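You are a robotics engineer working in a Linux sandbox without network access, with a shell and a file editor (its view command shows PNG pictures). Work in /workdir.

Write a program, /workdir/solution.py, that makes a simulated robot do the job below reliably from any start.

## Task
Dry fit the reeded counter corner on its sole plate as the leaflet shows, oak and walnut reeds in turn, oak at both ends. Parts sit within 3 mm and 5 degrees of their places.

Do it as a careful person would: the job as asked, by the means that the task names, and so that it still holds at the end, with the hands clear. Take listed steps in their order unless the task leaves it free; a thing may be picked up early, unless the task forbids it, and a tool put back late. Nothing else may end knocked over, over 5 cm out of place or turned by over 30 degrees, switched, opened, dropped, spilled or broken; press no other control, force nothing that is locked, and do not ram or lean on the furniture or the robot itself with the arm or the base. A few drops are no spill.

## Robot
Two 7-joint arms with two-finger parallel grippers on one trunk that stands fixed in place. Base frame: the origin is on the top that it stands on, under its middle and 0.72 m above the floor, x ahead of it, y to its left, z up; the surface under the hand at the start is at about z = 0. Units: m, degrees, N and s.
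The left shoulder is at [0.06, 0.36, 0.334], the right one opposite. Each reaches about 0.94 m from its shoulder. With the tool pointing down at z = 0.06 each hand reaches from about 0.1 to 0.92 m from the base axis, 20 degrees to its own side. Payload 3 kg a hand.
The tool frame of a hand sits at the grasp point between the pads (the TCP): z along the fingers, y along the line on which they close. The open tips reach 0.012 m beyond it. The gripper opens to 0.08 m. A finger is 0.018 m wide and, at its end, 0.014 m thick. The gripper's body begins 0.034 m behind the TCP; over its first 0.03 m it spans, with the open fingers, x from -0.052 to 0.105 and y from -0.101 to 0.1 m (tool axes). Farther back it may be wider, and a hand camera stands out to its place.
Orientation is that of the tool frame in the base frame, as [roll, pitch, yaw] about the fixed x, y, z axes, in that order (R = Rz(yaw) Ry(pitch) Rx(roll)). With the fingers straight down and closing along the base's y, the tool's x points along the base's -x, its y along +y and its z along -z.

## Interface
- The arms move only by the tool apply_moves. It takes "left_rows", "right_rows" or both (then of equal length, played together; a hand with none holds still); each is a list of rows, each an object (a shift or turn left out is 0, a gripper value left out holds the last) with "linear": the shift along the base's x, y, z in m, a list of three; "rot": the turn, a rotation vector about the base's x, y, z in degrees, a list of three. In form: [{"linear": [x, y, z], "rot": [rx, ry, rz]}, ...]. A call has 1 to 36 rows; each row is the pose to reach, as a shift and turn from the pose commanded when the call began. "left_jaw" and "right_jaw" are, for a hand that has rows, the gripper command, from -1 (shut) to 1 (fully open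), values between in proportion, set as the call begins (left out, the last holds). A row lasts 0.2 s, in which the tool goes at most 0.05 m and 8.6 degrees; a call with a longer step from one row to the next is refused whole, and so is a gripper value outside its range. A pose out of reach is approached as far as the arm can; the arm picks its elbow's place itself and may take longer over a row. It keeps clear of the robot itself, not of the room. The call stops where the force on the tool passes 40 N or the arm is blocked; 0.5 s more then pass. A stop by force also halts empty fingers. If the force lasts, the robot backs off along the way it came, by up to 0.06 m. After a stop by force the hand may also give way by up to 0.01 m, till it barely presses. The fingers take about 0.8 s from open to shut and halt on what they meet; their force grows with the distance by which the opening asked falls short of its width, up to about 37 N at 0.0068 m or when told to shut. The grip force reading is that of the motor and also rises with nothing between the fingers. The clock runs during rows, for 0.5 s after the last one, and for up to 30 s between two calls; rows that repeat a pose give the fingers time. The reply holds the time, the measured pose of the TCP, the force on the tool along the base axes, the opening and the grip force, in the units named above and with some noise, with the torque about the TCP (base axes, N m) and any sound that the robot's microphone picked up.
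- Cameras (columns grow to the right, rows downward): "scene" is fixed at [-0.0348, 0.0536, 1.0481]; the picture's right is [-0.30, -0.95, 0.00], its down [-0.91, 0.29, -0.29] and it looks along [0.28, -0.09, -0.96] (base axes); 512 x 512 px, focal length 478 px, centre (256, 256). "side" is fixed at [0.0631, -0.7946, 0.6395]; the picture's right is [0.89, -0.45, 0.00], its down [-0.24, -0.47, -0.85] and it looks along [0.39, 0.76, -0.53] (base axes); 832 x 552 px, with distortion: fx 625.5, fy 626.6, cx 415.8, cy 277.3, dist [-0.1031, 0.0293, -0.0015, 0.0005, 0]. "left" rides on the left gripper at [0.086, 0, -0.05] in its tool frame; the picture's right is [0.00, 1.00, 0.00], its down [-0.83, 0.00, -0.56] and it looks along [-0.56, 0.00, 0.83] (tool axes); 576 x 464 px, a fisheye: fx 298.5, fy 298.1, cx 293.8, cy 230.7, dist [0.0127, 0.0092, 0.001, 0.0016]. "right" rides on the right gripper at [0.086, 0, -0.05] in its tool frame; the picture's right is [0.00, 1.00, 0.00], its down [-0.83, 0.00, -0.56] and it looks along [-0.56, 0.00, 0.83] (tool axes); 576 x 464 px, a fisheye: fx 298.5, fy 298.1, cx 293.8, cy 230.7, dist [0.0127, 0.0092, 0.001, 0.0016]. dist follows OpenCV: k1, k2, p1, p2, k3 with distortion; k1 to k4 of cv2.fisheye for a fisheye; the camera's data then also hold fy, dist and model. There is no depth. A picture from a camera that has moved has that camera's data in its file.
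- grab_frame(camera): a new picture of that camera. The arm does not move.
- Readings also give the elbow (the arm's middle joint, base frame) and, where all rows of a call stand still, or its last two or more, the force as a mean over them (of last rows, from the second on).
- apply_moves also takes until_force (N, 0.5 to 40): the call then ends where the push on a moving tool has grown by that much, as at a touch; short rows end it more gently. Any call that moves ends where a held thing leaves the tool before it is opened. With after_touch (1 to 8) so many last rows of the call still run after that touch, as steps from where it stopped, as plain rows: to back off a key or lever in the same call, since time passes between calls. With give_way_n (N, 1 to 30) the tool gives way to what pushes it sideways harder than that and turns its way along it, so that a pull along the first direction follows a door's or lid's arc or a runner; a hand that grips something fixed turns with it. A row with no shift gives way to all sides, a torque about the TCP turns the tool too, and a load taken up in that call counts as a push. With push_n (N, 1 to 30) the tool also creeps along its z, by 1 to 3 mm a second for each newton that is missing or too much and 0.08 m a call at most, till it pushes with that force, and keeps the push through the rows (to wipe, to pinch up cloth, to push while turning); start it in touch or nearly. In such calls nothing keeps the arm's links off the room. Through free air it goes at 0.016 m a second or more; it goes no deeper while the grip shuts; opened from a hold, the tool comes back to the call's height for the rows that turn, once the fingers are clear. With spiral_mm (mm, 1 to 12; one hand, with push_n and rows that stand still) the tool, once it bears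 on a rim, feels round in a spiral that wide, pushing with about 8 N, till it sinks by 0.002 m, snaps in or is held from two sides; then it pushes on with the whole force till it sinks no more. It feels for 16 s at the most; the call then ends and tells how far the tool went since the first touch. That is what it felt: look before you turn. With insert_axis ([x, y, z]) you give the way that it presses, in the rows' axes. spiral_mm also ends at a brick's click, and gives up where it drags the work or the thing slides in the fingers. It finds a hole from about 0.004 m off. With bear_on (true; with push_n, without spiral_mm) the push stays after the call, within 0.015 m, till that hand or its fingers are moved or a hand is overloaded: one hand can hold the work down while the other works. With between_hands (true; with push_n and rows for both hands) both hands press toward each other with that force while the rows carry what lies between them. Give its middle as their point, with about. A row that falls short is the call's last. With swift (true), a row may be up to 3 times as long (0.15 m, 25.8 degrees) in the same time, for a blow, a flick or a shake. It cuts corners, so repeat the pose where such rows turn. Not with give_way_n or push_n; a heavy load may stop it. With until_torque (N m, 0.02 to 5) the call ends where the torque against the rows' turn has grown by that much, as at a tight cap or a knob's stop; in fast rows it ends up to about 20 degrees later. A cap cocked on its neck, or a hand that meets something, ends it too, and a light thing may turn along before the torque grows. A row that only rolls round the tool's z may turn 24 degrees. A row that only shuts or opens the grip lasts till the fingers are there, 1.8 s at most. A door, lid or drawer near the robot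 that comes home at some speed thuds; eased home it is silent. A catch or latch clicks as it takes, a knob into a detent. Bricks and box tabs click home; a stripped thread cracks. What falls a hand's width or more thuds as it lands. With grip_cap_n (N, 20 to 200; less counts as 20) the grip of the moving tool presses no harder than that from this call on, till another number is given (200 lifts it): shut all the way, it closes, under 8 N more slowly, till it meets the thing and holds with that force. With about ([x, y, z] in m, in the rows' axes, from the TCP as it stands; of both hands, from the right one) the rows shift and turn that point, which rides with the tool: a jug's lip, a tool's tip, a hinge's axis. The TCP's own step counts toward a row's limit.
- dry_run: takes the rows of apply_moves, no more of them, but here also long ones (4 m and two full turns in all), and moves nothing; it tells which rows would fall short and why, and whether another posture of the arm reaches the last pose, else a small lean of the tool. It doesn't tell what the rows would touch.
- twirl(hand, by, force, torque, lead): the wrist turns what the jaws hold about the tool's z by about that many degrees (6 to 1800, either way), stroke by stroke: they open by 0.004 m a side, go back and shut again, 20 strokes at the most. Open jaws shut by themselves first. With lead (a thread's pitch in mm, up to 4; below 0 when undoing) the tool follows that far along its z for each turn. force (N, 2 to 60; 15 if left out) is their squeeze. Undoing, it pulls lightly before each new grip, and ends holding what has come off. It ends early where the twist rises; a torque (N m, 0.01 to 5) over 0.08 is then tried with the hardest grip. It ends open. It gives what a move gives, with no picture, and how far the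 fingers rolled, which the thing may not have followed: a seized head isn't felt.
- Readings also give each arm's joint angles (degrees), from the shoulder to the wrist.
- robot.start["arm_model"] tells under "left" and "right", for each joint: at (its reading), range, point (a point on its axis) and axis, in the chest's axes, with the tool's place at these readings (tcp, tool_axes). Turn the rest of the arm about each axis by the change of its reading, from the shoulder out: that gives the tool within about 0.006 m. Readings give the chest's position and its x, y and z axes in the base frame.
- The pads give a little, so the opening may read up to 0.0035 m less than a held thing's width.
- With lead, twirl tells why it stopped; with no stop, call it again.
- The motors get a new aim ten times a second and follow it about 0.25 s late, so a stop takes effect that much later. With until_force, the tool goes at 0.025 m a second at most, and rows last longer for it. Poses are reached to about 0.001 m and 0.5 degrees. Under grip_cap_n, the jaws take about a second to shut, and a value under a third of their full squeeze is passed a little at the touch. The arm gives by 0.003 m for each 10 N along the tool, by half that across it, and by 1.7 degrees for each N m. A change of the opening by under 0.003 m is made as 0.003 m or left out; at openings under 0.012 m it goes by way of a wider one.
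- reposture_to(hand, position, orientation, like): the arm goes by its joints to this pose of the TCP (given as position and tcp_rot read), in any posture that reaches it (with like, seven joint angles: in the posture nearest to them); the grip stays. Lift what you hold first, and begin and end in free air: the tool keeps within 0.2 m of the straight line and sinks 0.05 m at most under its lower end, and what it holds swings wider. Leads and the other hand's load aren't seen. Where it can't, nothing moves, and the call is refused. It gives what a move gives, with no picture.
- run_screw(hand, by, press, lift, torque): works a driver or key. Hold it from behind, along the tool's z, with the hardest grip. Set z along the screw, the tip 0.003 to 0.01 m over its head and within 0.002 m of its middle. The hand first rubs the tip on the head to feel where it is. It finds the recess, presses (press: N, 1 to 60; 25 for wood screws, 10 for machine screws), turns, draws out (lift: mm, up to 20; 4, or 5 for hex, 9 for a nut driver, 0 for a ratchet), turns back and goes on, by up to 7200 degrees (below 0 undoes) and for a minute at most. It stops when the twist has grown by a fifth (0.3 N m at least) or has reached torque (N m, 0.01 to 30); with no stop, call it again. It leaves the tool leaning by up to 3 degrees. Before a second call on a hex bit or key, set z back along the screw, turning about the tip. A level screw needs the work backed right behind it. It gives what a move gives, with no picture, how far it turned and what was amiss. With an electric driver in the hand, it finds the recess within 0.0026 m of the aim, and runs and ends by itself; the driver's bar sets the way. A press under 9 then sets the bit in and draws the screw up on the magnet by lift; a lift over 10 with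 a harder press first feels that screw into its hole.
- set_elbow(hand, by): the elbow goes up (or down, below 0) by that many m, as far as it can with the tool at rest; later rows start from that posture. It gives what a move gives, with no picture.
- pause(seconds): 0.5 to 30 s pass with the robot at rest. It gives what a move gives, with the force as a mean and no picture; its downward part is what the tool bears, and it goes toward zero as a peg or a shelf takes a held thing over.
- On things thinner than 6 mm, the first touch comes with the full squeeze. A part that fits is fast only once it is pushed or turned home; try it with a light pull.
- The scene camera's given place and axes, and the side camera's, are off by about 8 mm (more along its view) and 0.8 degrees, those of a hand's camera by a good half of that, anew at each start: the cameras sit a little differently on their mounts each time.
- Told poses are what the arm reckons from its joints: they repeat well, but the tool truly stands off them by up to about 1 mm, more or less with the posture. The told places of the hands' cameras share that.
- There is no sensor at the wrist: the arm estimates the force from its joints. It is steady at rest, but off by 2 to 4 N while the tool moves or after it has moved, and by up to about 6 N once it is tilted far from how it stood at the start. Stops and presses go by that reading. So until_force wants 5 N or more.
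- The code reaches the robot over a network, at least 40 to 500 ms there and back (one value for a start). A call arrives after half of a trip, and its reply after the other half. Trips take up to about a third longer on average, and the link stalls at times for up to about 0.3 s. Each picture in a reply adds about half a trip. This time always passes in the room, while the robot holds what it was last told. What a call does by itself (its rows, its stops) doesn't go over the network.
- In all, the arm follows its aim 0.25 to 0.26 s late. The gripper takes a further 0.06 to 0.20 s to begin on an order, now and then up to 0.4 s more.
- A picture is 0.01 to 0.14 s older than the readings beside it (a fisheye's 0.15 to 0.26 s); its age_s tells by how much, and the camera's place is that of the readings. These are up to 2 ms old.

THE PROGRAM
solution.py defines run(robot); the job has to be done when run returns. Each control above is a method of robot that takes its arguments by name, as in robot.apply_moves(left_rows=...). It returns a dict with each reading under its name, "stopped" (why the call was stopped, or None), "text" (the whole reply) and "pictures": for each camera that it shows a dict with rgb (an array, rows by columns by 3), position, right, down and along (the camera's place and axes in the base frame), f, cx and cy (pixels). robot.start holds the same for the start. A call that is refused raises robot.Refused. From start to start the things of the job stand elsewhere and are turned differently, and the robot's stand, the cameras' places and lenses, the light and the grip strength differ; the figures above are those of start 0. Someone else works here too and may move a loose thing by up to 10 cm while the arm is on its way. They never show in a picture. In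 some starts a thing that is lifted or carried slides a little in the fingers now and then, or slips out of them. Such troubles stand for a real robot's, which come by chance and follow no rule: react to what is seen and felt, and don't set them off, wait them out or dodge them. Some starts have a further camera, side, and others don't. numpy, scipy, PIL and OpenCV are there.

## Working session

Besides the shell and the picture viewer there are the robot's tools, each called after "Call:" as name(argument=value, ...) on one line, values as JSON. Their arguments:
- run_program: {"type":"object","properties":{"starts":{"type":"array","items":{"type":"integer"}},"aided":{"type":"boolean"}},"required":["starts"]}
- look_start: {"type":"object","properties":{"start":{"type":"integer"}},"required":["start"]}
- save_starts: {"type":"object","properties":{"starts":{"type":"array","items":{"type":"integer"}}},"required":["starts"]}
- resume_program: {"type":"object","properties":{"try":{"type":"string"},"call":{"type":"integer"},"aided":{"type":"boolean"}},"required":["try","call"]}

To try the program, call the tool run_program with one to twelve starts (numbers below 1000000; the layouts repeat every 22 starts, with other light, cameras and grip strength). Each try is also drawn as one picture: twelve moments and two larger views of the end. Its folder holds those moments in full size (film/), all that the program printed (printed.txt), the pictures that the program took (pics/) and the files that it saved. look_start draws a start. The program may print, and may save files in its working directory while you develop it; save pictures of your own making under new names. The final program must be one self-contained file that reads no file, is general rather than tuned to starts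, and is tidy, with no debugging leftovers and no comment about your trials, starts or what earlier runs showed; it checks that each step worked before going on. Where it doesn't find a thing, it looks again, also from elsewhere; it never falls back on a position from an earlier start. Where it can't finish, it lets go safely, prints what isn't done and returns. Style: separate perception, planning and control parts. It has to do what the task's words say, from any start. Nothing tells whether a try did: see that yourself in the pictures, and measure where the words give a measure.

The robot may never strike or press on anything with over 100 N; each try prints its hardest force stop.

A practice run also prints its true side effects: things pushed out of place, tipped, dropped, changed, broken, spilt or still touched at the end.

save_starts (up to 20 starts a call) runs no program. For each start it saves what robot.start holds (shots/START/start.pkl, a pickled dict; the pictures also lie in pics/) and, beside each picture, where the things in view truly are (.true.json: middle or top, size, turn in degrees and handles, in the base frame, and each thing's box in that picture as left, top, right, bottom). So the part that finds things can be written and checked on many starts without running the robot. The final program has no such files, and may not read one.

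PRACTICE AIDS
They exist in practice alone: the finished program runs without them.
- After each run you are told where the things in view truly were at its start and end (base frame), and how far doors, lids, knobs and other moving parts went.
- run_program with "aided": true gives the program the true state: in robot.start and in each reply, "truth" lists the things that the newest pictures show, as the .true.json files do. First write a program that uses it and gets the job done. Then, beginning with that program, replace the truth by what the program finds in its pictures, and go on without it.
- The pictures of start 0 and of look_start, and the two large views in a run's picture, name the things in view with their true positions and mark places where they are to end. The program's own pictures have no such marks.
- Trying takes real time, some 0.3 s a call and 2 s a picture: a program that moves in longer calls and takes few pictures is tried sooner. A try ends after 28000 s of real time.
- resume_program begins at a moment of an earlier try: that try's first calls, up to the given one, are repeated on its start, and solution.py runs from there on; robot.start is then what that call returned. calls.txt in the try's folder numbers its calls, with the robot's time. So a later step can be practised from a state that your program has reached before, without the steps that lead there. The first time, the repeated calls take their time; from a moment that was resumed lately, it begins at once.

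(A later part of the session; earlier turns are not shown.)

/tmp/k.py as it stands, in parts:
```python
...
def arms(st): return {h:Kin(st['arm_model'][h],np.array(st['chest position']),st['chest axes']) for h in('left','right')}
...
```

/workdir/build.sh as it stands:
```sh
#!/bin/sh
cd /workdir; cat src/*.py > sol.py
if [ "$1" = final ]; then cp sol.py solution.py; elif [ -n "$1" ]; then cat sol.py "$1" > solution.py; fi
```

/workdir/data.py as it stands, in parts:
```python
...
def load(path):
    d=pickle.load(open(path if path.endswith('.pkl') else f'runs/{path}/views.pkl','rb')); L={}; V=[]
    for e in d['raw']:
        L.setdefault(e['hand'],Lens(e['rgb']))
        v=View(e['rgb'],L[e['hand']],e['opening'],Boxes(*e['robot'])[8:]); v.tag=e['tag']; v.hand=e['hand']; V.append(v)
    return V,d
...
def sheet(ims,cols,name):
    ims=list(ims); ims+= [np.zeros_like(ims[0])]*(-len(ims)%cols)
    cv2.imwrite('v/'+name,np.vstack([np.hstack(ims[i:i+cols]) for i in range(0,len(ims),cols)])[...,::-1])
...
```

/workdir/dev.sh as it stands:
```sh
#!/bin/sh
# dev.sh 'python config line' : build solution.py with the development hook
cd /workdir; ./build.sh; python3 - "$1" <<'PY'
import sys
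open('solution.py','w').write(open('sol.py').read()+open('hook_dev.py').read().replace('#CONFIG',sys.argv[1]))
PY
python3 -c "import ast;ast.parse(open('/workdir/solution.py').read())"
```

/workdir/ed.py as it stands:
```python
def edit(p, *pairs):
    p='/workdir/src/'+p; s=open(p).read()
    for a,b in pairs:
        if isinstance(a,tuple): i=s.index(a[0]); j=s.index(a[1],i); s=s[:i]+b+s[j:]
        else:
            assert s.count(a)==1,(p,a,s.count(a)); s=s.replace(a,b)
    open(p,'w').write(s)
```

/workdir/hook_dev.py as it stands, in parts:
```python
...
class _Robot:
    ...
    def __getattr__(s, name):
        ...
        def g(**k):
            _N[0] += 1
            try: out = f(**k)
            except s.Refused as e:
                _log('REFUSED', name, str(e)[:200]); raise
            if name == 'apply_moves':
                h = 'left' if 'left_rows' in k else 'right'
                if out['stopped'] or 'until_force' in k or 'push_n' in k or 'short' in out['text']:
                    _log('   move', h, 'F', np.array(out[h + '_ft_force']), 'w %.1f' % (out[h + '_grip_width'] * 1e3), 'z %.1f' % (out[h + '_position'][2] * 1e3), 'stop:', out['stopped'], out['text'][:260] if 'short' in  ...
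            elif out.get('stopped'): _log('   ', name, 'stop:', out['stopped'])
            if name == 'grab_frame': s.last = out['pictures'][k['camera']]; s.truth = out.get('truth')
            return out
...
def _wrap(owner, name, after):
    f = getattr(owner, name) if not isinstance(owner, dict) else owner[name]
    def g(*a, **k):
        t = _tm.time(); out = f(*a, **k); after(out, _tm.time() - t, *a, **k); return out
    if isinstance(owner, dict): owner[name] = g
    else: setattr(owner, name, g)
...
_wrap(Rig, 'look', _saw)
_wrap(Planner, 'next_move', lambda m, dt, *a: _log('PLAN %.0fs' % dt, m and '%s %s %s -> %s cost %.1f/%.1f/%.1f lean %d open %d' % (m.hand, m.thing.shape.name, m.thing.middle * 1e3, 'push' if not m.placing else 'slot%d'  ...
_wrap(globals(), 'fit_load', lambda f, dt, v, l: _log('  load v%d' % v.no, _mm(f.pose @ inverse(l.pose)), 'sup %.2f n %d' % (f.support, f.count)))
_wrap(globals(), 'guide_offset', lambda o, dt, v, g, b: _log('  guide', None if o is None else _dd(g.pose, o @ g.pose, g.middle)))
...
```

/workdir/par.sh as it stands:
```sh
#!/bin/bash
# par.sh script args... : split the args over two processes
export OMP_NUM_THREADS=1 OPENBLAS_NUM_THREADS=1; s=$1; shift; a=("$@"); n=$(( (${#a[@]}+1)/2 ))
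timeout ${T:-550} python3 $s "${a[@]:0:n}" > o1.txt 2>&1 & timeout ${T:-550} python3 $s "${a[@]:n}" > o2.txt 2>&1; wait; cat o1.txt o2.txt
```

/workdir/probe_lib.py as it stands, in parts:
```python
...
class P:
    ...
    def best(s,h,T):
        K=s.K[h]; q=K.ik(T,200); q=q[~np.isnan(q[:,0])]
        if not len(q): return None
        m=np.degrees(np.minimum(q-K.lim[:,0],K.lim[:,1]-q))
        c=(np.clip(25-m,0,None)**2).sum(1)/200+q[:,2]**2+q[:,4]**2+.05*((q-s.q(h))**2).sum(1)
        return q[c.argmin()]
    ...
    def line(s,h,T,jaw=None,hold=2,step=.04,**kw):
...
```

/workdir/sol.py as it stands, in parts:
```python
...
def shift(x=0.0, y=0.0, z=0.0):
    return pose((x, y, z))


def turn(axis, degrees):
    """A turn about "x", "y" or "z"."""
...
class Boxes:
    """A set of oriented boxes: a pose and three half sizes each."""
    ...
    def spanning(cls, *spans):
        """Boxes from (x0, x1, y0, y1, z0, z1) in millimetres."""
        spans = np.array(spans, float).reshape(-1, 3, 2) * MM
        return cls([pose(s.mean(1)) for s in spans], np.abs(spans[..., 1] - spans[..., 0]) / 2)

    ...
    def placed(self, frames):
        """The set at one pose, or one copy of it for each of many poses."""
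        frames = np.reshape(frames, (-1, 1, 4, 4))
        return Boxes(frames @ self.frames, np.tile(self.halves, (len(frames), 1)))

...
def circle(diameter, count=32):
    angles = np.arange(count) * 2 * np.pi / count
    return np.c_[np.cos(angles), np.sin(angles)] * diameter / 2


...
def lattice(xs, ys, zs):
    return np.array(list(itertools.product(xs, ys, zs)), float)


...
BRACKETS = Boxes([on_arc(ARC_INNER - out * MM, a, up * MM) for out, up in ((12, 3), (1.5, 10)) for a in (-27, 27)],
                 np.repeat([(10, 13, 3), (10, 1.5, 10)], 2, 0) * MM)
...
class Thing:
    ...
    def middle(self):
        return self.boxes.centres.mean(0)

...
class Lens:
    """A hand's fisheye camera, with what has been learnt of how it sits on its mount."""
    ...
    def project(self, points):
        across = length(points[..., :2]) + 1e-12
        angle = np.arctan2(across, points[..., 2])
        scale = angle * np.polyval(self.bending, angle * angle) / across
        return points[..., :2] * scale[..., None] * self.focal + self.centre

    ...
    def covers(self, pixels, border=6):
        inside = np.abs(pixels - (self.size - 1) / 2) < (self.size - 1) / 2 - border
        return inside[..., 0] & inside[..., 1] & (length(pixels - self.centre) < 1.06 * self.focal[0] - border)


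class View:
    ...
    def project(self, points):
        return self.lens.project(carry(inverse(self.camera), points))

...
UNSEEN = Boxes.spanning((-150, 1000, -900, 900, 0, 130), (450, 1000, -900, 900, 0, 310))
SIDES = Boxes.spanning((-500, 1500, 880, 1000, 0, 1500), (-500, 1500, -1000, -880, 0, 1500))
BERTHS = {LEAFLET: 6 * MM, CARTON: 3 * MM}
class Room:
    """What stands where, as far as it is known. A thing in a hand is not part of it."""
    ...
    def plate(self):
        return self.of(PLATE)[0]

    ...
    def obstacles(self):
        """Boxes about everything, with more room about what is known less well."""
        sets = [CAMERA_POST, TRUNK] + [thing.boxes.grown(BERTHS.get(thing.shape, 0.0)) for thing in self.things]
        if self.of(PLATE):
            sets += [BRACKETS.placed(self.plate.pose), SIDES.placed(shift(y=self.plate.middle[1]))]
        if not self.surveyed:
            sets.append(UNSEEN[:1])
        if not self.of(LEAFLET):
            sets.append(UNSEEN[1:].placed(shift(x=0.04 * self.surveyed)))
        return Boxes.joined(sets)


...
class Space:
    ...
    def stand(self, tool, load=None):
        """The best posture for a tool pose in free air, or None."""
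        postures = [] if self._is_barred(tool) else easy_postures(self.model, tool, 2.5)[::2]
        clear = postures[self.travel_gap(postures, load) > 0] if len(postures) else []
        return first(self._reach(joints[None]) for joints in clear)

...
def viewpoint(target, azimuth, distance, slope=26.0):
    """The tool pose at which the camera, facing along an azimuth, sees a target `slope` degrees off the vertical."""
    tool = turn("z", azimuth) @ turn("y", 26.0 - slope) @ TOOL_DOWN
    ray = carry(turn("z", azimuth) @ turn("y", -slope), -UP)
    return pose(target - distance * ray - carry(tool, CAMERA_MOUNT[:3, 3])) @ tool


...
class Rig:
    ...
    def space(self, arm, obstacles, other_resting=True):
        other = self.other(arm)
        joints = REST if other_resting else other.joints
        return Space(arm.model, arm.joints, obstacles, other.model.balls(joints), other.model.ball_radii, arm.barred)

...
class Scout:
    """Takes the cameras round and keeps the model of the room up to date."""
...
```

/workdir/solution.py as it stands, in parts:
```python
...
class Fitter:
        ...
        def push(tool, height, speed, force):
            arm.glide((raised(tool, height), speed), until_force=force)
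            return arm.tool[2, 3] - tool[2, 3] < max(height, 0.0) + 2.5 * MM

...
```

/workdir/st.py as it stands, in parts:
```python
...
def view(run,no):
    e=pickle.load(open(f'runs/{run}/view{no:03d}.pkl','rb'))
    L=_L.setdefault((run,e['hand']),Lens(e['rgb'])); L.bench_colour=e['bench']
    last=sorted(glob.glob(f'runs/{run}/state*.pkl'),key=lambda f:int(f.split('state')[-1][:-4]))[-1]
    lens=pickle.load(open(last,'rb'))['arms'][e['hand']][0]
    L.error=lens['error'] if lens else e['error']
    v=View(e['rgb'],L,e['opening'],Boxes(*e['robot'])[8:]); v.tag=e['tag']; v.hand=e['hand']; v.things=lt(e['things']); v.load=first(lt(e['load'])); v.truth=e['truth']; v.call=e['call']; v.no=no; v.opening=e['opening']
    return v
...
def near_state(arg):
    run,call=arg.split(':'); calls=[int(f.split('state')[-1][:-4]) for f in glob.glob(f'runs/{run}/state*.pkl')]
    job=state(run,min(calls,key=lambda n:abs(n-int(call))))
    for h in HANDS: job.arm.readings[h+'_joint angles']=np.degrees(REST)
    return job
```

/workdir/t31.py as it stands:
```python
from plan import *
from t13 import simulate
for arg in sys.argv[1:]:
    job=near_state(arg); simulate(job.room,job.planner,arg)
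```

View /workdir/v/a.png

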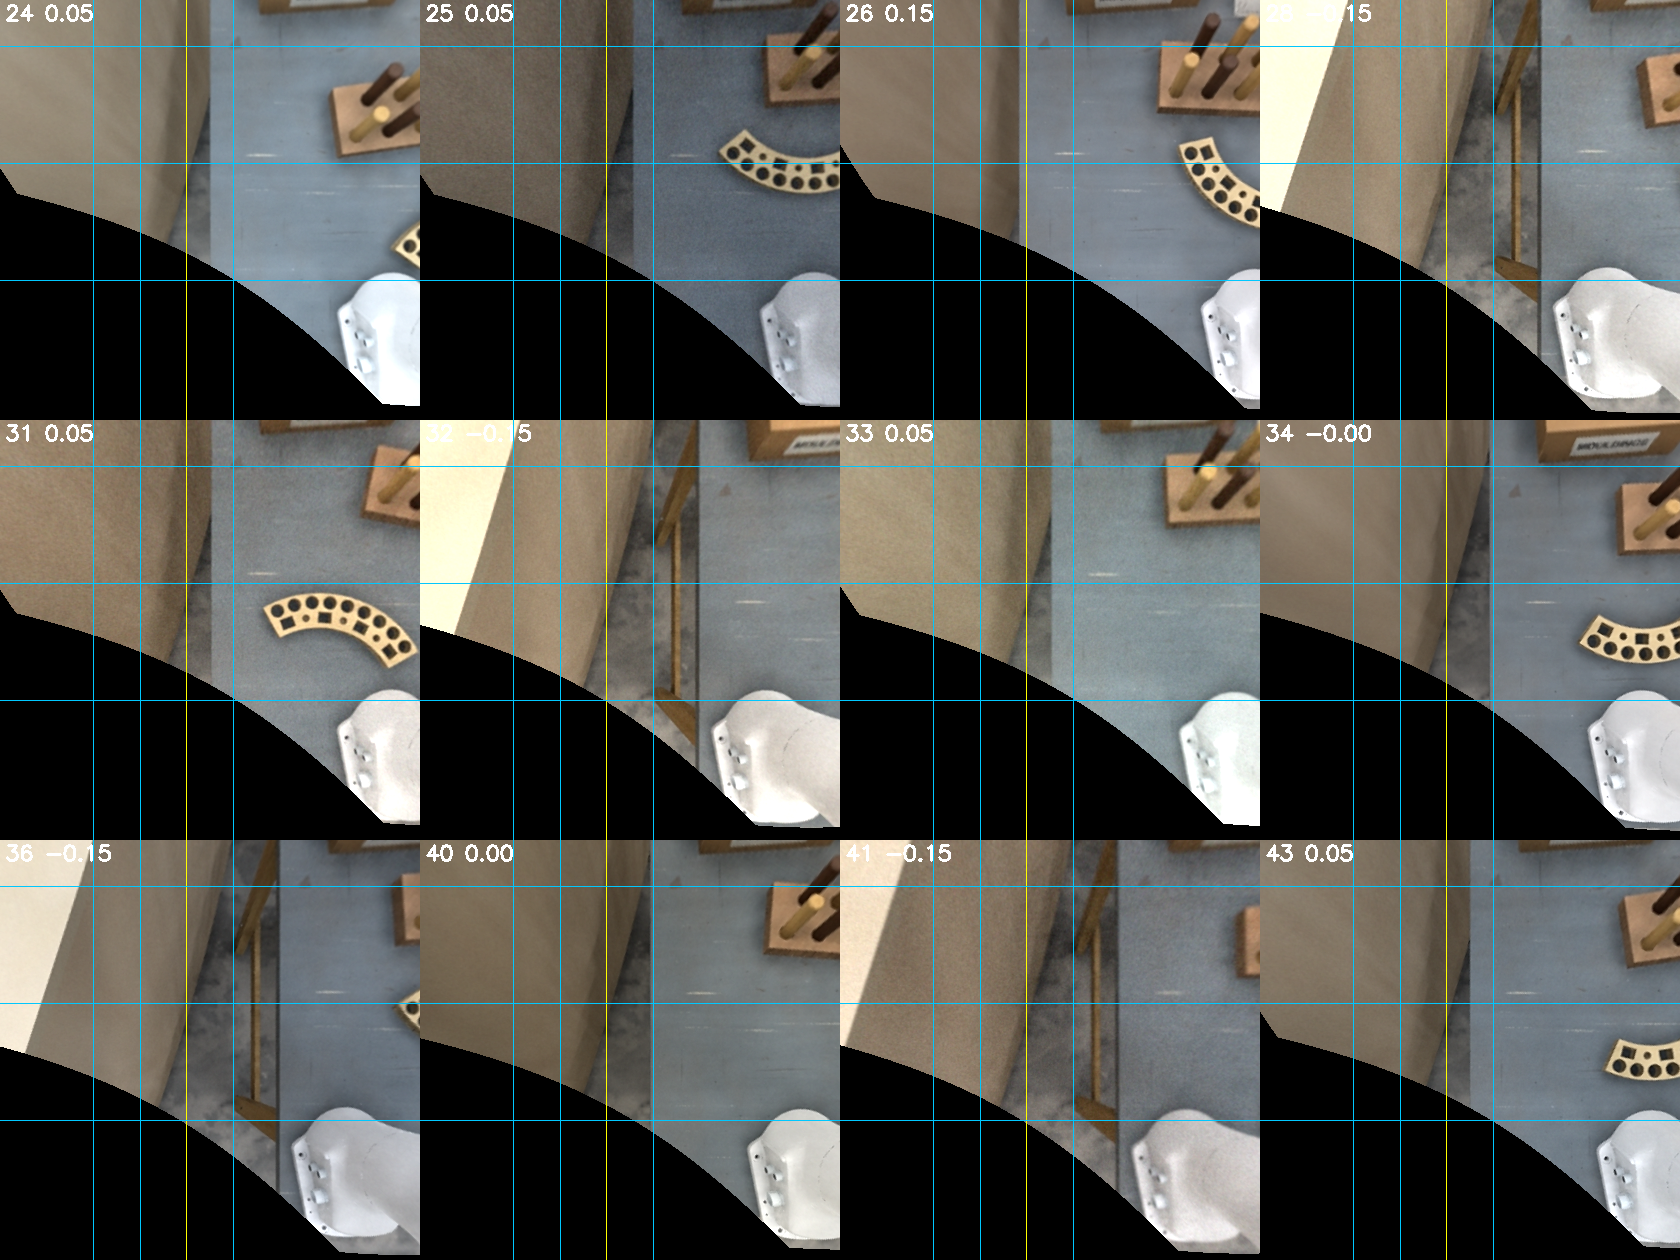

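```bash
cd /workdir && cat > t39.py <<'EOF'
from st import *
def ortho(v,z,py,px=420,y0=1.6,x0=1.2):
    xs=np.linspace(x0,x0-1.8,px); ys=np.linspace(y0,y0-1.8,px)+py
    P=np.stack([*np.meshgrid(xs,ys,indexing='ij'),np.full((px,px),z)],-1)
    p=v.project(P.reshape(-1,3)).astype(np.float32).reshape(px,px,2); ok=v.lens.covers(p.reshape(-1,2)).reshape(px,px)
    im=cv2.remap(v.raw,p[...,0],p[...,1],cv2.INTER_LINEAR)*ok[...,None].astype(np.uint8); im=np.clip(im*1.3,0,255).astype(np.uint8)
    f=lambda x,y:(int((y0-y)/1.8*px),int((x0-x)/1.8*px))
    cv2.line(im,f(-.6,.93+.156),f(1.2,.93-.312),(255,0,0),1)
    for x in (-.5,0,.5,1): cv2.line(im,f(x,-2),f(x,2),(0,200,255),1)
    for y in (-1,-.5,0,.5,1): cv2.line(im,f(-2,y),f(2,y),(0,200,255),1)
    return im
def V(run,n):
    v=view(run,n); v.raw=pickle.load(open(f'runs/{run}/view{n:03d}.pkl','rb'))['rgb']['rgb']; return v
ims=[]
run='024_start41'; py=-.149
for n in (0,64):
  v=V(run,n); print(v.eye)
  for z in (.3,.35,.4,.45): ims.append(ortho(v,z,py))
for n in (6,7,8,9): ims.append(ortho(V(run,n),-.72,py,y0=.2))
for n in (1,4,7,10): ims.append(ortho(V(run,n),-.72,py,y0=.9,x0=.4))
sheet(ims,4,'a.png')
EOF
python3 t39.py
```

```text
[0.193 0.627 0.49 ]
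[0.377 0.581 0.54 ]
```

View /workdir/v/a.png

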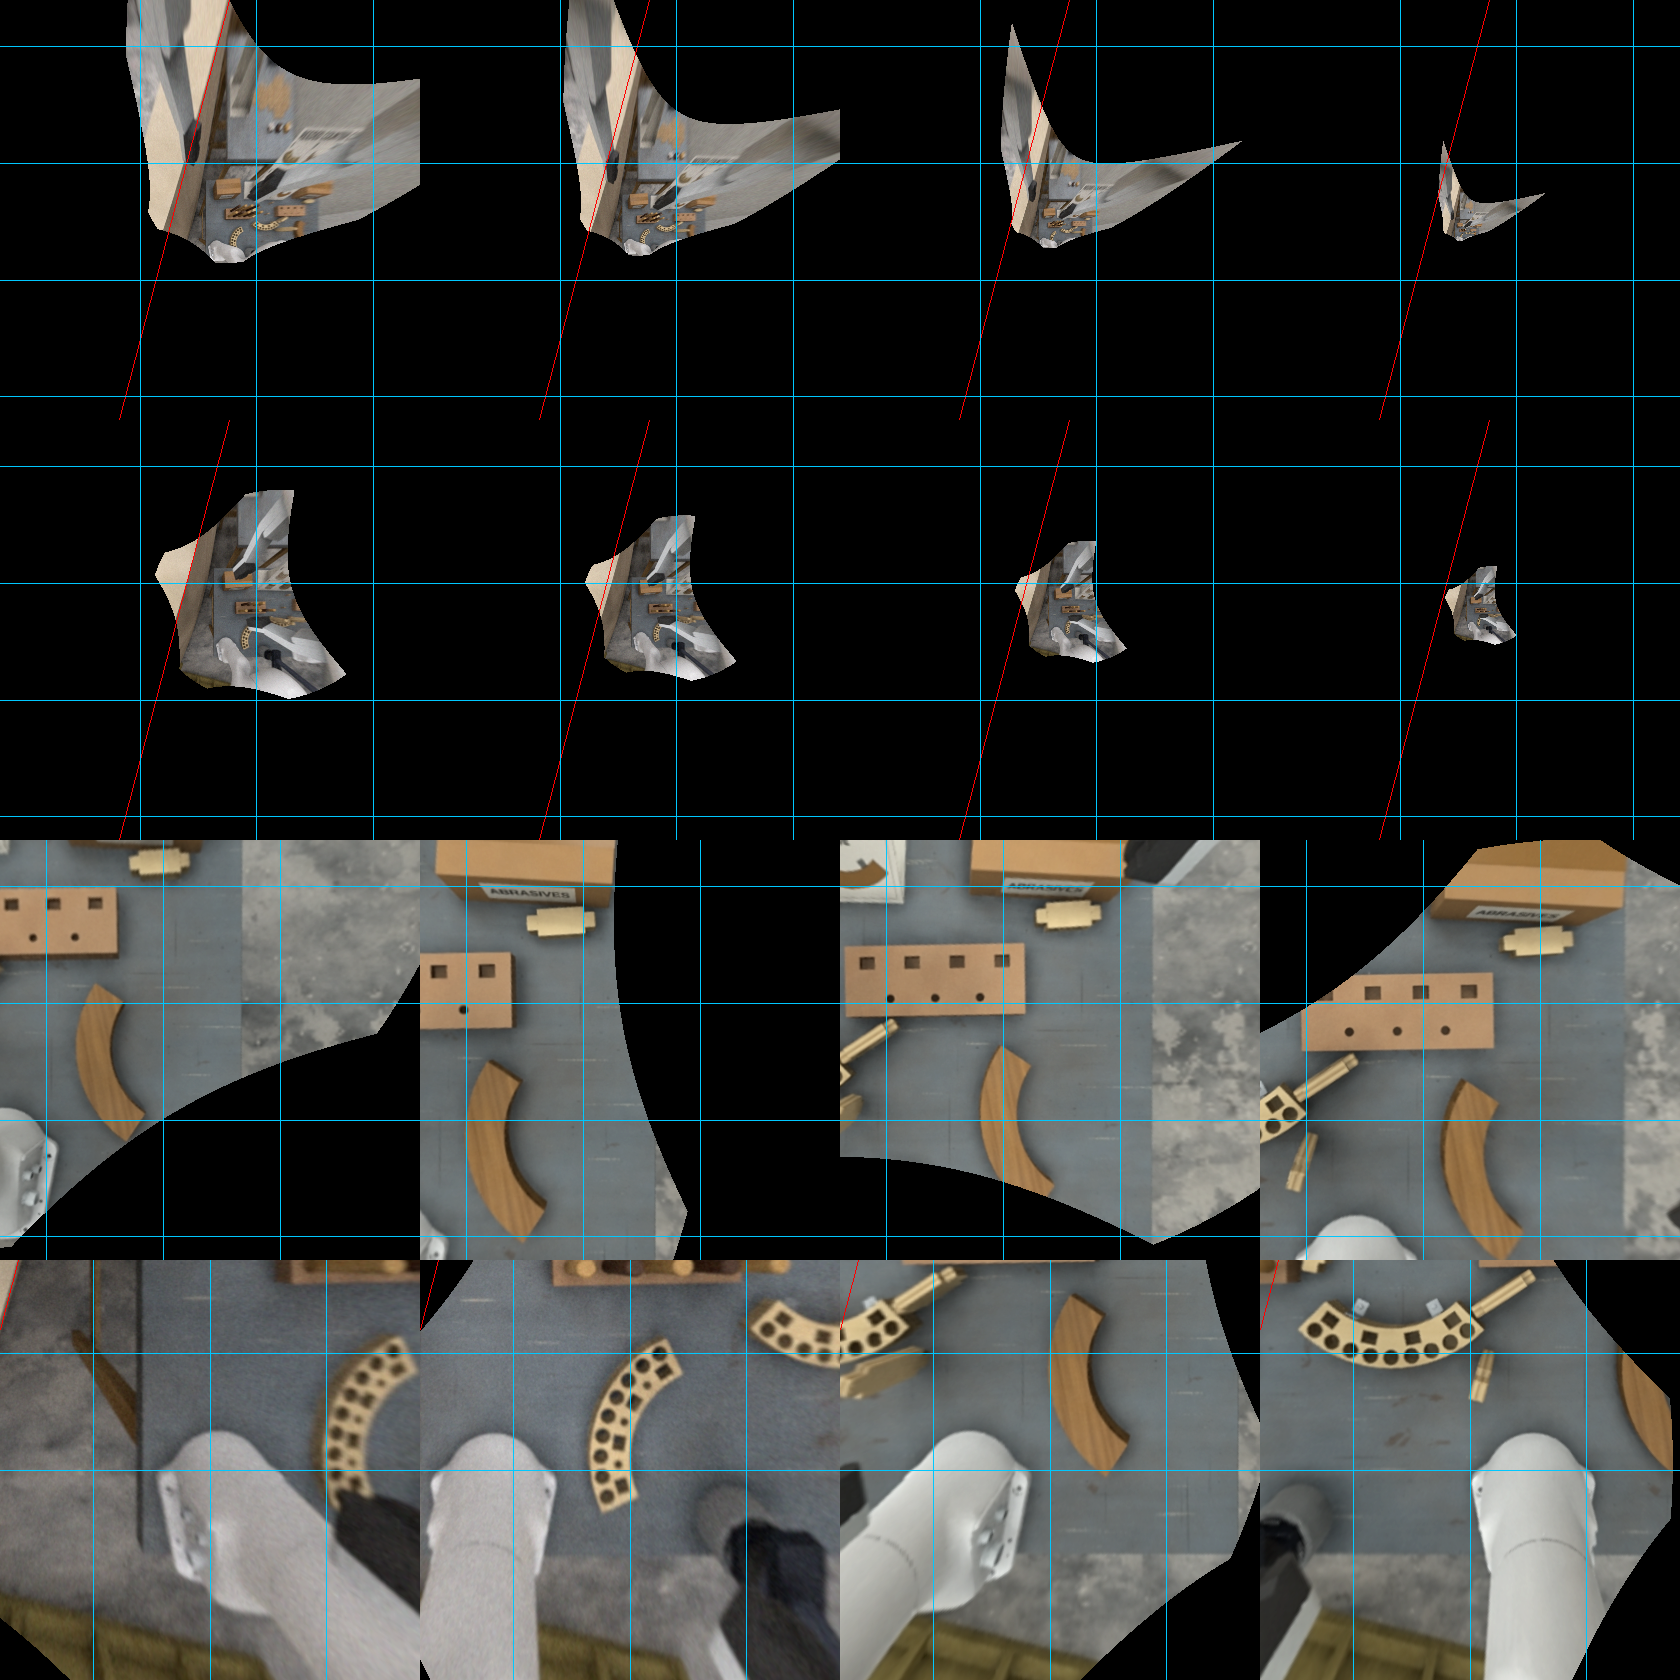

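```bash
cd /workdir && cat > t40.py <<'EOF'
from st import *
import json,os
for s in range(22):
    d=pickle.load(open(f'shots/{s}/start.pkl','rb')); p=d['pictures']
    print(s, np.round(p['side']['position'],2) if 'side' in p else None, np.round(p['scene']['position'],2))
ims=[]
for s in (25,28,31,32,41,43):
    run=f'024_start{s}'; f=f'runs/{run}/pics/000_side.json'
    if not os.path.exists(f): continue
    c=np.array(json.load(open(f))['position']); best=[]
    for g in sorted(glob.glob(f'runs/{run}/view*.pkl'))[:60]:
        e=pickle.load(open(g,'rb')); r=e['rgb']; L=Lens(r) if not best else L
        pts=c*(1,1,0)+np.array([[0,0,z] for z in (-.72,-.4,0,.3,c[2])])
        loc=(pts-r['position'])@np.array([r['right'],r['down'],r['along']]).T
        th=np.arctan2(np.hypot(loc[:,0],loc[:,1]),loc[:,2]); px=np.array([r['cx'],r['cy']])+298*th[:,None]*loc[:,:2]/np.hypot(loc[:,0],loc[:,1])[:,None]
        ok=((px>10)&(px<(566,454))).all(1); best.append((ok@np.arange(1,6),g,px))
    k,g,px=max(best,key=lambda b:b[0]); im=pickle.load(open(g,'rb'))['rgb']['rgb'].copy()
    for p in px: cv2.circle(im,tuple(int(x) for x in p),6,(255,0,0),1)
    ims.append(im)
sheet(ims,3,'a.png')
EOF
python3 t40.py
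```

```text
0 [ 0.06 -0.79  0.64] [-0.03  0.05  1.05]
1 [0.58 0.69 0.98] [0.06 0.06 1.13]
2 [0.02 1.08 0.89] [0.05 0.14 1.08]
3 [ 0.54 -0.64  0.79] [0.01 0.12 1.06]
4 [0.11 0.77 0.78] [0.13 0.13 1.08]
5 [-0.18 -1.09  0.86] [ 0.17 -0.15  1.1 ]
6 [ 0.04 -0.98  0.71] [ 0.11 -0.1   1.14]
7 [0.64 0.89 0.8 ] [ 0.05 -0.07  1.13]
8 [ 0.18 -0.75  0.72] [0.17 0.14 1.11]
9 [ 1.1  -0.06  1.3 ] [-0.02 -0.    1.15]
10 [-0.3   0.34  1.23] [ 0.32 -0.31  1.5 ]
11 [ 0.04 -0.77  0.67] [ 0.11 -0.01  1.1 ]
12 [ 0.51 -0.89  0.69] [-0.04  0.09  1.11]
13 [0.12 0.91 0.91] [ 0.04 -0.08  1.13]
14 [-0.06 -0.83  0.78] [-0.14  0.11  1.4 ]
15 [-0.25  1.23  0.85] [-0.   -0.06  1.13]
16 [0.03 0.93 0.78] [-0.03  0.01  1.1 ]
17 [-0.21 -1.12  1.02] [-0.   -0.02  1.1 ]
18 [-0.12  1.13  0.65] [ 0.08 -0.09  1.47]
19 [ 0.04 -0.99  0.78] [-0.09 -0.06  1.48]
20 [-0.09 -0.77  0.88] [ 0.43 -0.21  1.17]
21 [1.19 0.14 1.13] [0.13 0.04 1.1 ]
```

View /workdir/v/a.png

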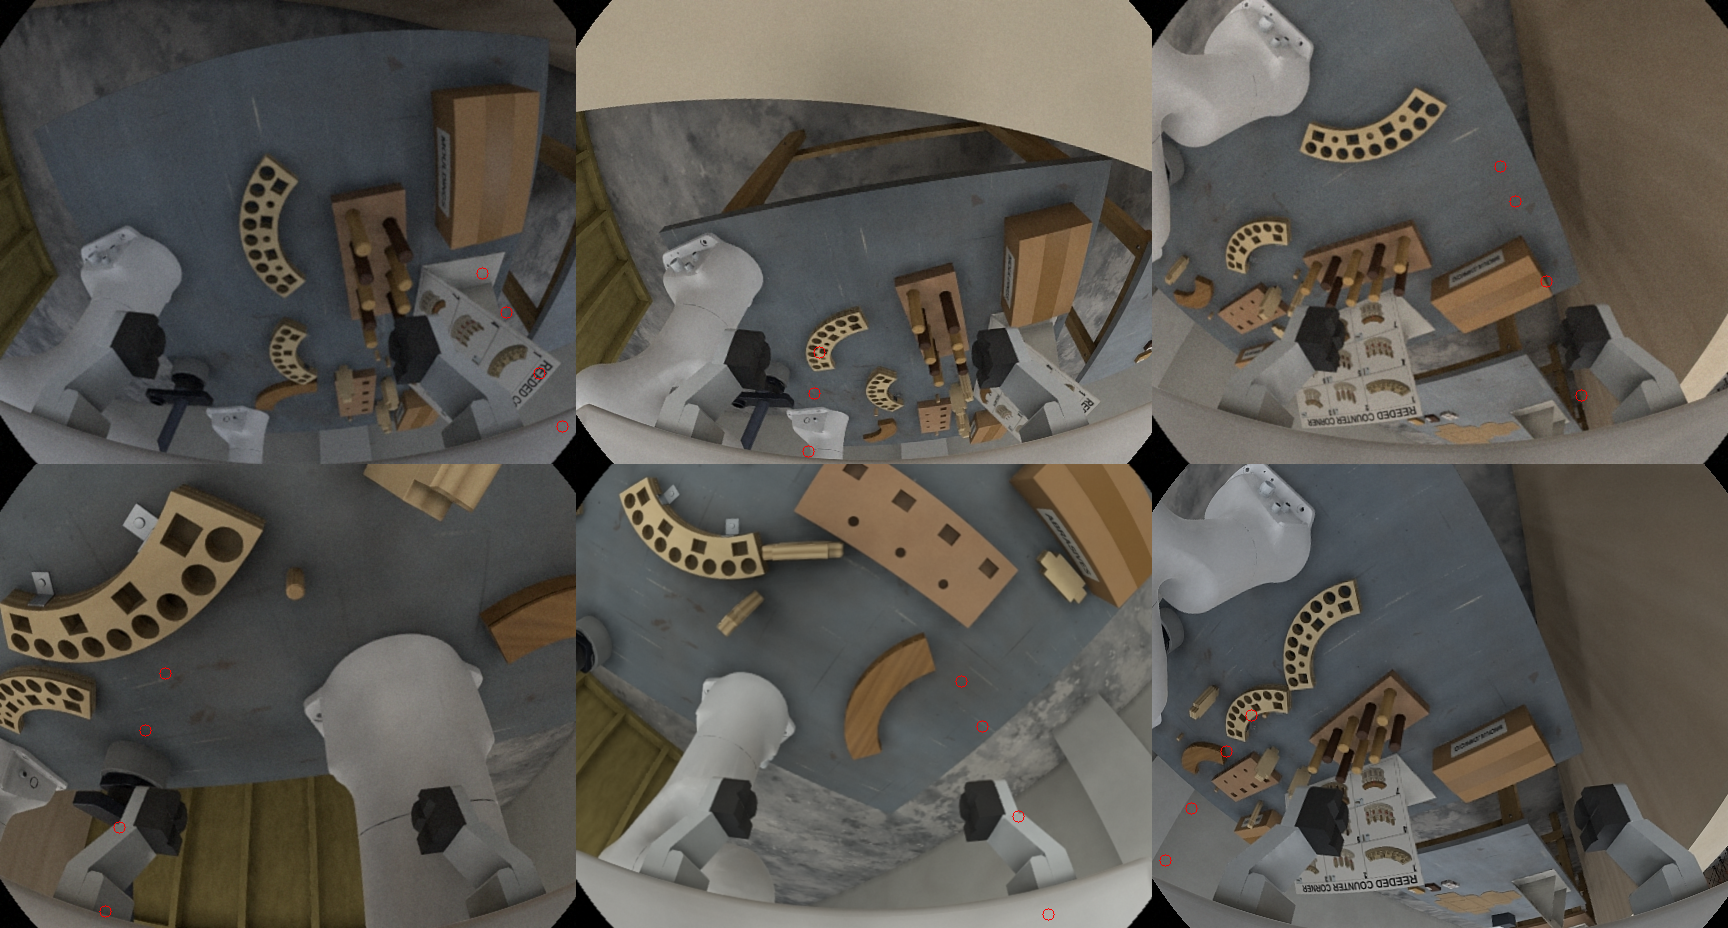

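```bash
cd /workdir && cat >> t39.py <<'EOF'
ims=[]
for s,py in ((41,-.149),(26,.15)):
  run=f'024_start{s}'
  vs=[V(run,n) for n in range(0,18)]
  for target,y0,x0 in (((0.3,-1.5+py,-.72),-.4,1.2),((-.9,py,-.72),.9,0.2)):
    best=sorted(vs,key=lambda v:-v.lens.covers(v.project(np.array(target)+lattice([-.3,0,.3],[-.3,0,.3],[0]))).sum())[:2]
    ims+=[ortho(v,-.72,py,y0=y0,x0=x0) for v in best]
sheet(ims,4,'a.png')
EOF
python3 t39.py
```

```text
[0.193 0.627 0.49 ]
[0.377 0.581 0.54 ]
```

View /workdir/v/a.png

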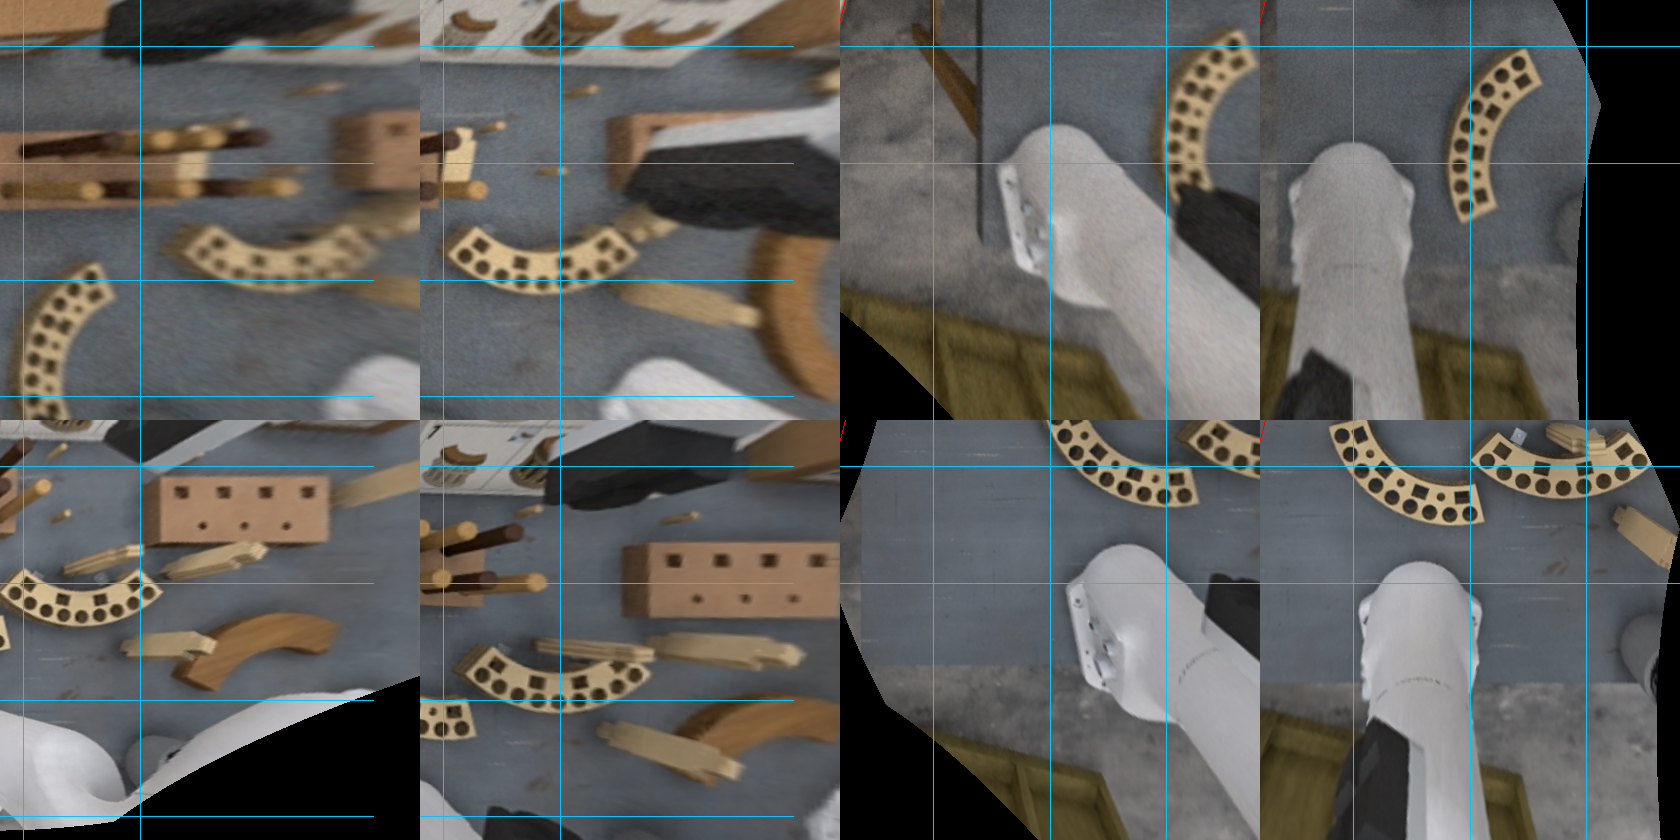

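```bash
cd /workdir && cat > e.py <<'EOF'
from ed import edit
edit('35_room.py',
('''SIDES = Boxes.spanning((-500, 1500, 880, 1000, 0, 1500), (-500, 1500, -1000, -880, 0, 1500))''',
'''# From the middle of the bench: the low partition that runs aslant on its left, and how far the arms may stray.
SIDES = (Boxes.spanning((-600, 1500, 0, 400, 0, 315)).placed(shift(y=0.915) @ turn("z", -14.6))
         + Boxes.spanning((-500, 1500, 950, 1100, 0, 1500), (-500, 1500, -1100, -900, 0, 1500)))
FARTHEST_RIGHT = -0.2'''),
('''            sets += [BRACKETS.placed(self.plate.pose), SIDES.placed(shift(y=self.plate.middle[1]))]
''','''            sets += [BRACKETS.placed(self.plate.pose), SIDES.placed(shift(y=self.plate.middle[1]))]
        else:
            sets.append(SIDES[:1].placed(shift(y=FARTHEST_RIGHT)))
'''))
EOF
python3 e.py; ./build.sh; cat > t41.py <<'EOF'
from st import *
import sol
job=near_state('024_start41:68'); full=job.room
for name,room in (('empty',Room()),('known',full)):
  for swivel in (0,45,-45):
    out=[]
    arm=job.rig.arms['left']
    for (x,y,az,d) in Scout.TOUR:
        for k,(sw,far,slope) in enumerate(Scout.VARIANTS):
            tool=viewpoint(np.r_[x,y,0.],az+swivel+sw,d+far,slope)
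            if job.rig.space(arm,room.obstacles()).stand(tool,None): out.append(k); break
        else: out.append(None)
    print(name,swivel,out)
import glob
print(sorted({round(near_state(r[5:]+':68').room.plate.middle[1],2) for r in glob.glob('runs/0[12]*_start*') if glob.glob(r+'/state68.pkl')}))
EOF
python3 t41.py; for s in $(seq 0 21); do python3 tr.py $s 2>/dev/null | head -0; done; cat t13.py | head -60
```

```text
empty 0 [0, 0, 5, 1, 0, 0]
empty 45 [5, 0, 1, 0, 5, 0]
empty -45 [0, 0, 0, 10, 0, 0]
known 0 [0, 0, 5, 1, 0, 0]
known 45 [5, 0, 1, 0, 5, 0]
known -45 [0, 0, 0, 10, 0, 0]
[np.float64(-0.15), np.float64(0.05), np.float64(0.15)]
from data import *
def setup(run,T=None):
    d=pickle.load(open(f'runs/{run}/views.pkl','rb')); room=Room(T or things(run),True)
    class R: start=d['start']
    rig=Rig(R,room)
    for h,a in rig.arms.items(): a.readings[f'{h}_joint angles']=np.degrees(REST)
    return room,rig,Planner(room,lambda h,o:rig.space(rig.arms[h],o))
def simulate(room,P,name,skip=REEDS):
    busy='left'; print(name,end=': '); T0=time.time(); det=0
    for n in range(34):
        if not room.open_slots(): break
        t0=time.time(); m=P.next_move(busy,det)
        if not m or det>7: print('STUCK '+room.next_slots()[0].shape.name,end=''); break
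        room.things.remove(m.thing); busy=m.hand
        goal=m.placing.goal if m.placing else m.thing.at(m.push.slide@m.thing.pose); room.things.append(goal); det=0 if goal.slot else det+1
        tot=m.grip.cost+m.reach.cost+(m.placing.cost if m.placing else 0); dt=time.time()-t0
        if tot>1.2 or dt>4 or not goal.slot:
            print('%s%s:%s %.1f/%.1f/%.1f%s%s%s | '%('' if goal.slot else 'PARK ' if m.placing else 'PUSH ',m.thing.shape.name[:4],busy[0],m.grip.cost,m.reach.cost,m.placing.cost if m.placing else 0,' lean%d'%lean_of(m.grip.tool) if lean_of(m.grip.tool)>3 else '',' %.0fs'%dt if dt>4 else '','' if goal.slot else goal.middle.round(2)),end='',flush=True)
    print('%.0fs'%(time.time()-T0),flush=True)
if __name__=='__main__':
  for run in sys.argv[1:] or RUNS:
    room,rig,P=setup(run); simulate(room,P,run)
```

```bash
cd /workdir; T=570 ./par.sh t31.py 024_start24:68 024_start25:68 024_start26:68 024_start28:68 024_start31:68 024_start32:68 024_start33:68 024_start34:68 024_start36:68 024_start43:68 2>&1 | cut -c1-700
```

```text
024_start24:68: PARK cap:l 0.0/0.0/0.0[ 0.2  -0.15  0.01] | oak :l 0.0/2.0/0.5 | waln:r 1.9/0.0/0.5 lean15 | dowe:r 3.1/0.0/0.3 | 16s
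024_start25:68: PARK cap:l 0.0/0.0/0.0[ 0.26 -0.21  0.01] | stud:r 1.5/0.0/1.8 | 9s
024_start26:68: PARK top :r 3.0/0.4/0.0 lean14[ 0.43 -0.12  0.03] | oak :l 0.0/0.2/1.2 | oak :l 1.9/0.0/1.3 lean14 | oak :l 1.9/0.0/2.4 lean14 | waln:l 0.0/0.0/2.3 | waln:l 1.9/0.0/1.8 lean14 | dowe:r 1.6/0.0/0.0 | cap:l 0.5/0.0/1.3 | 18s
024_start28:68: PARK dowe:l 0.0/0.0/0.0[ 0.4  -0.13  0.01] | PARK cap:r 3.8/1.5/0.2 lean30 6s[ 0.26 -0.51  0.01] | stud:r 1.4/0.0/0.0 | stud:r 1.9/0.0/1.3 lean14 | top :r 0.5/0.0/1.3 | dowe:r 1.9/0.0/1.4 lean14 6s | cap:r 2.4/1.1/0.1 lean14 | 24s
024_start31:68: stud:l 1.5/0.0/1.8 | PARK stud:l 6.0/0.0/0.0[0.48 0.03 0.05] | top :l 3.9/1.7/0.0 lean30 4s | oak :l 0.0/0.0/1.6 | dowe:r 0.0/1.3/0.3 | 19s
024_start32:68: PARK dowe:l 3.7/0.0/0.2 lean14 4s[0.36 0.27 0.01] | stud:r 1.9/0.0/0.5 lean14 | PARK stud:r 0.0/0.0/0.5[ 0.36 -0.19  0.05] | top :l 0.1/1.3/0.2 | dowe:r 1.9/0.5/1.7 lean15 8s | dowe:l 0.0/1.9/0.3 4s | cap:r 3.9/0.7/0.0 lean30 4s | 28s
024_start33:68: PARK top :r 4.6/0.0/0.0[0.3  0.31 0.01] | PARK dowe:r 0.0/0.2/0.0[ 0.58 -0.19  0.01] | stud:r 1.7/0.3/0.0 lean15 | oak :l 0.0/0.0/1.7 | dowe:l 2.5/0.0/0.5 lean15 | 15s
024_start34:68: PARK cap:l 11.9/0.0/0.0 lean15 6s[ 0.37 -0.3   0.04] | PARK dowe:l 0.0/0.0/0.0[ 0.44 -0.08  0.01] | stud:l 1.3/0.0/0.0 lean30 | stud:r 1.3/0.0/0.9 lean29 | top :r 2.0/0.0/0.6 | oak :l 0.0/0.8/0.5 | dowe:r 11.0/0.7/0.1 lean54 59s | 80s
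024_start36:68: PARK stud:r 4.0/0.0/0.0[ 0.46 -0.15  0.01] | PARK stud:r 2.0/0.0/0.0[ 0.2  -0.03  0.05] | top :r 0.5/0.0/1.3 | dowe:l 2.5/0.0/0.5 lean14 | dowe:l 1.9/0.0/0.5 lean15 | cap:r 3.9/0.7/0.0 lean29 | 15s
024_start43:68: PARK dowe:l 11.1/0.0/0.0 47s[ 0.2  -0.15  0.01] | PARK top :r 0.5/0.0/0.0[0.24 0.27 0.01] | dowe:l 1.8/0.0/0.3 | 55s
```

```bash
cd /workdir && python3 - <<'EOF'
s=open('hook_dev.py').read()
s=s.replace("_wrap(globals(), 'fit_load'","_NONE = [0]\n_wrap(Planner, 'next_move', lambda m, dt, *a: _NONE.__setitem__(0, _NONE[0] + (m is None)))\n_wrap(globals(), 'fit_load'",1)
s=s.replace("out['text'][:260] if 'short' in out['text'] else ''","' | '.join(l[:300] for l in out['text'].split('\\n') if 'short' in l)")
s=s.replace("'push' if not m.placing else","'push %s' % (m.push.way * 1e3).round() if not m.placing else")
open('hook_dev.py','w').write(s)
EOF
./dev.sh '_STOP = lambda job: job.setbacks > 4 or _N[0] > 1100 or job.effort > 28 or _NONE[0] > 1'; python3 -c "import ast;ast.parse(open('solution.py').read())"
```

```text
(no output)
```

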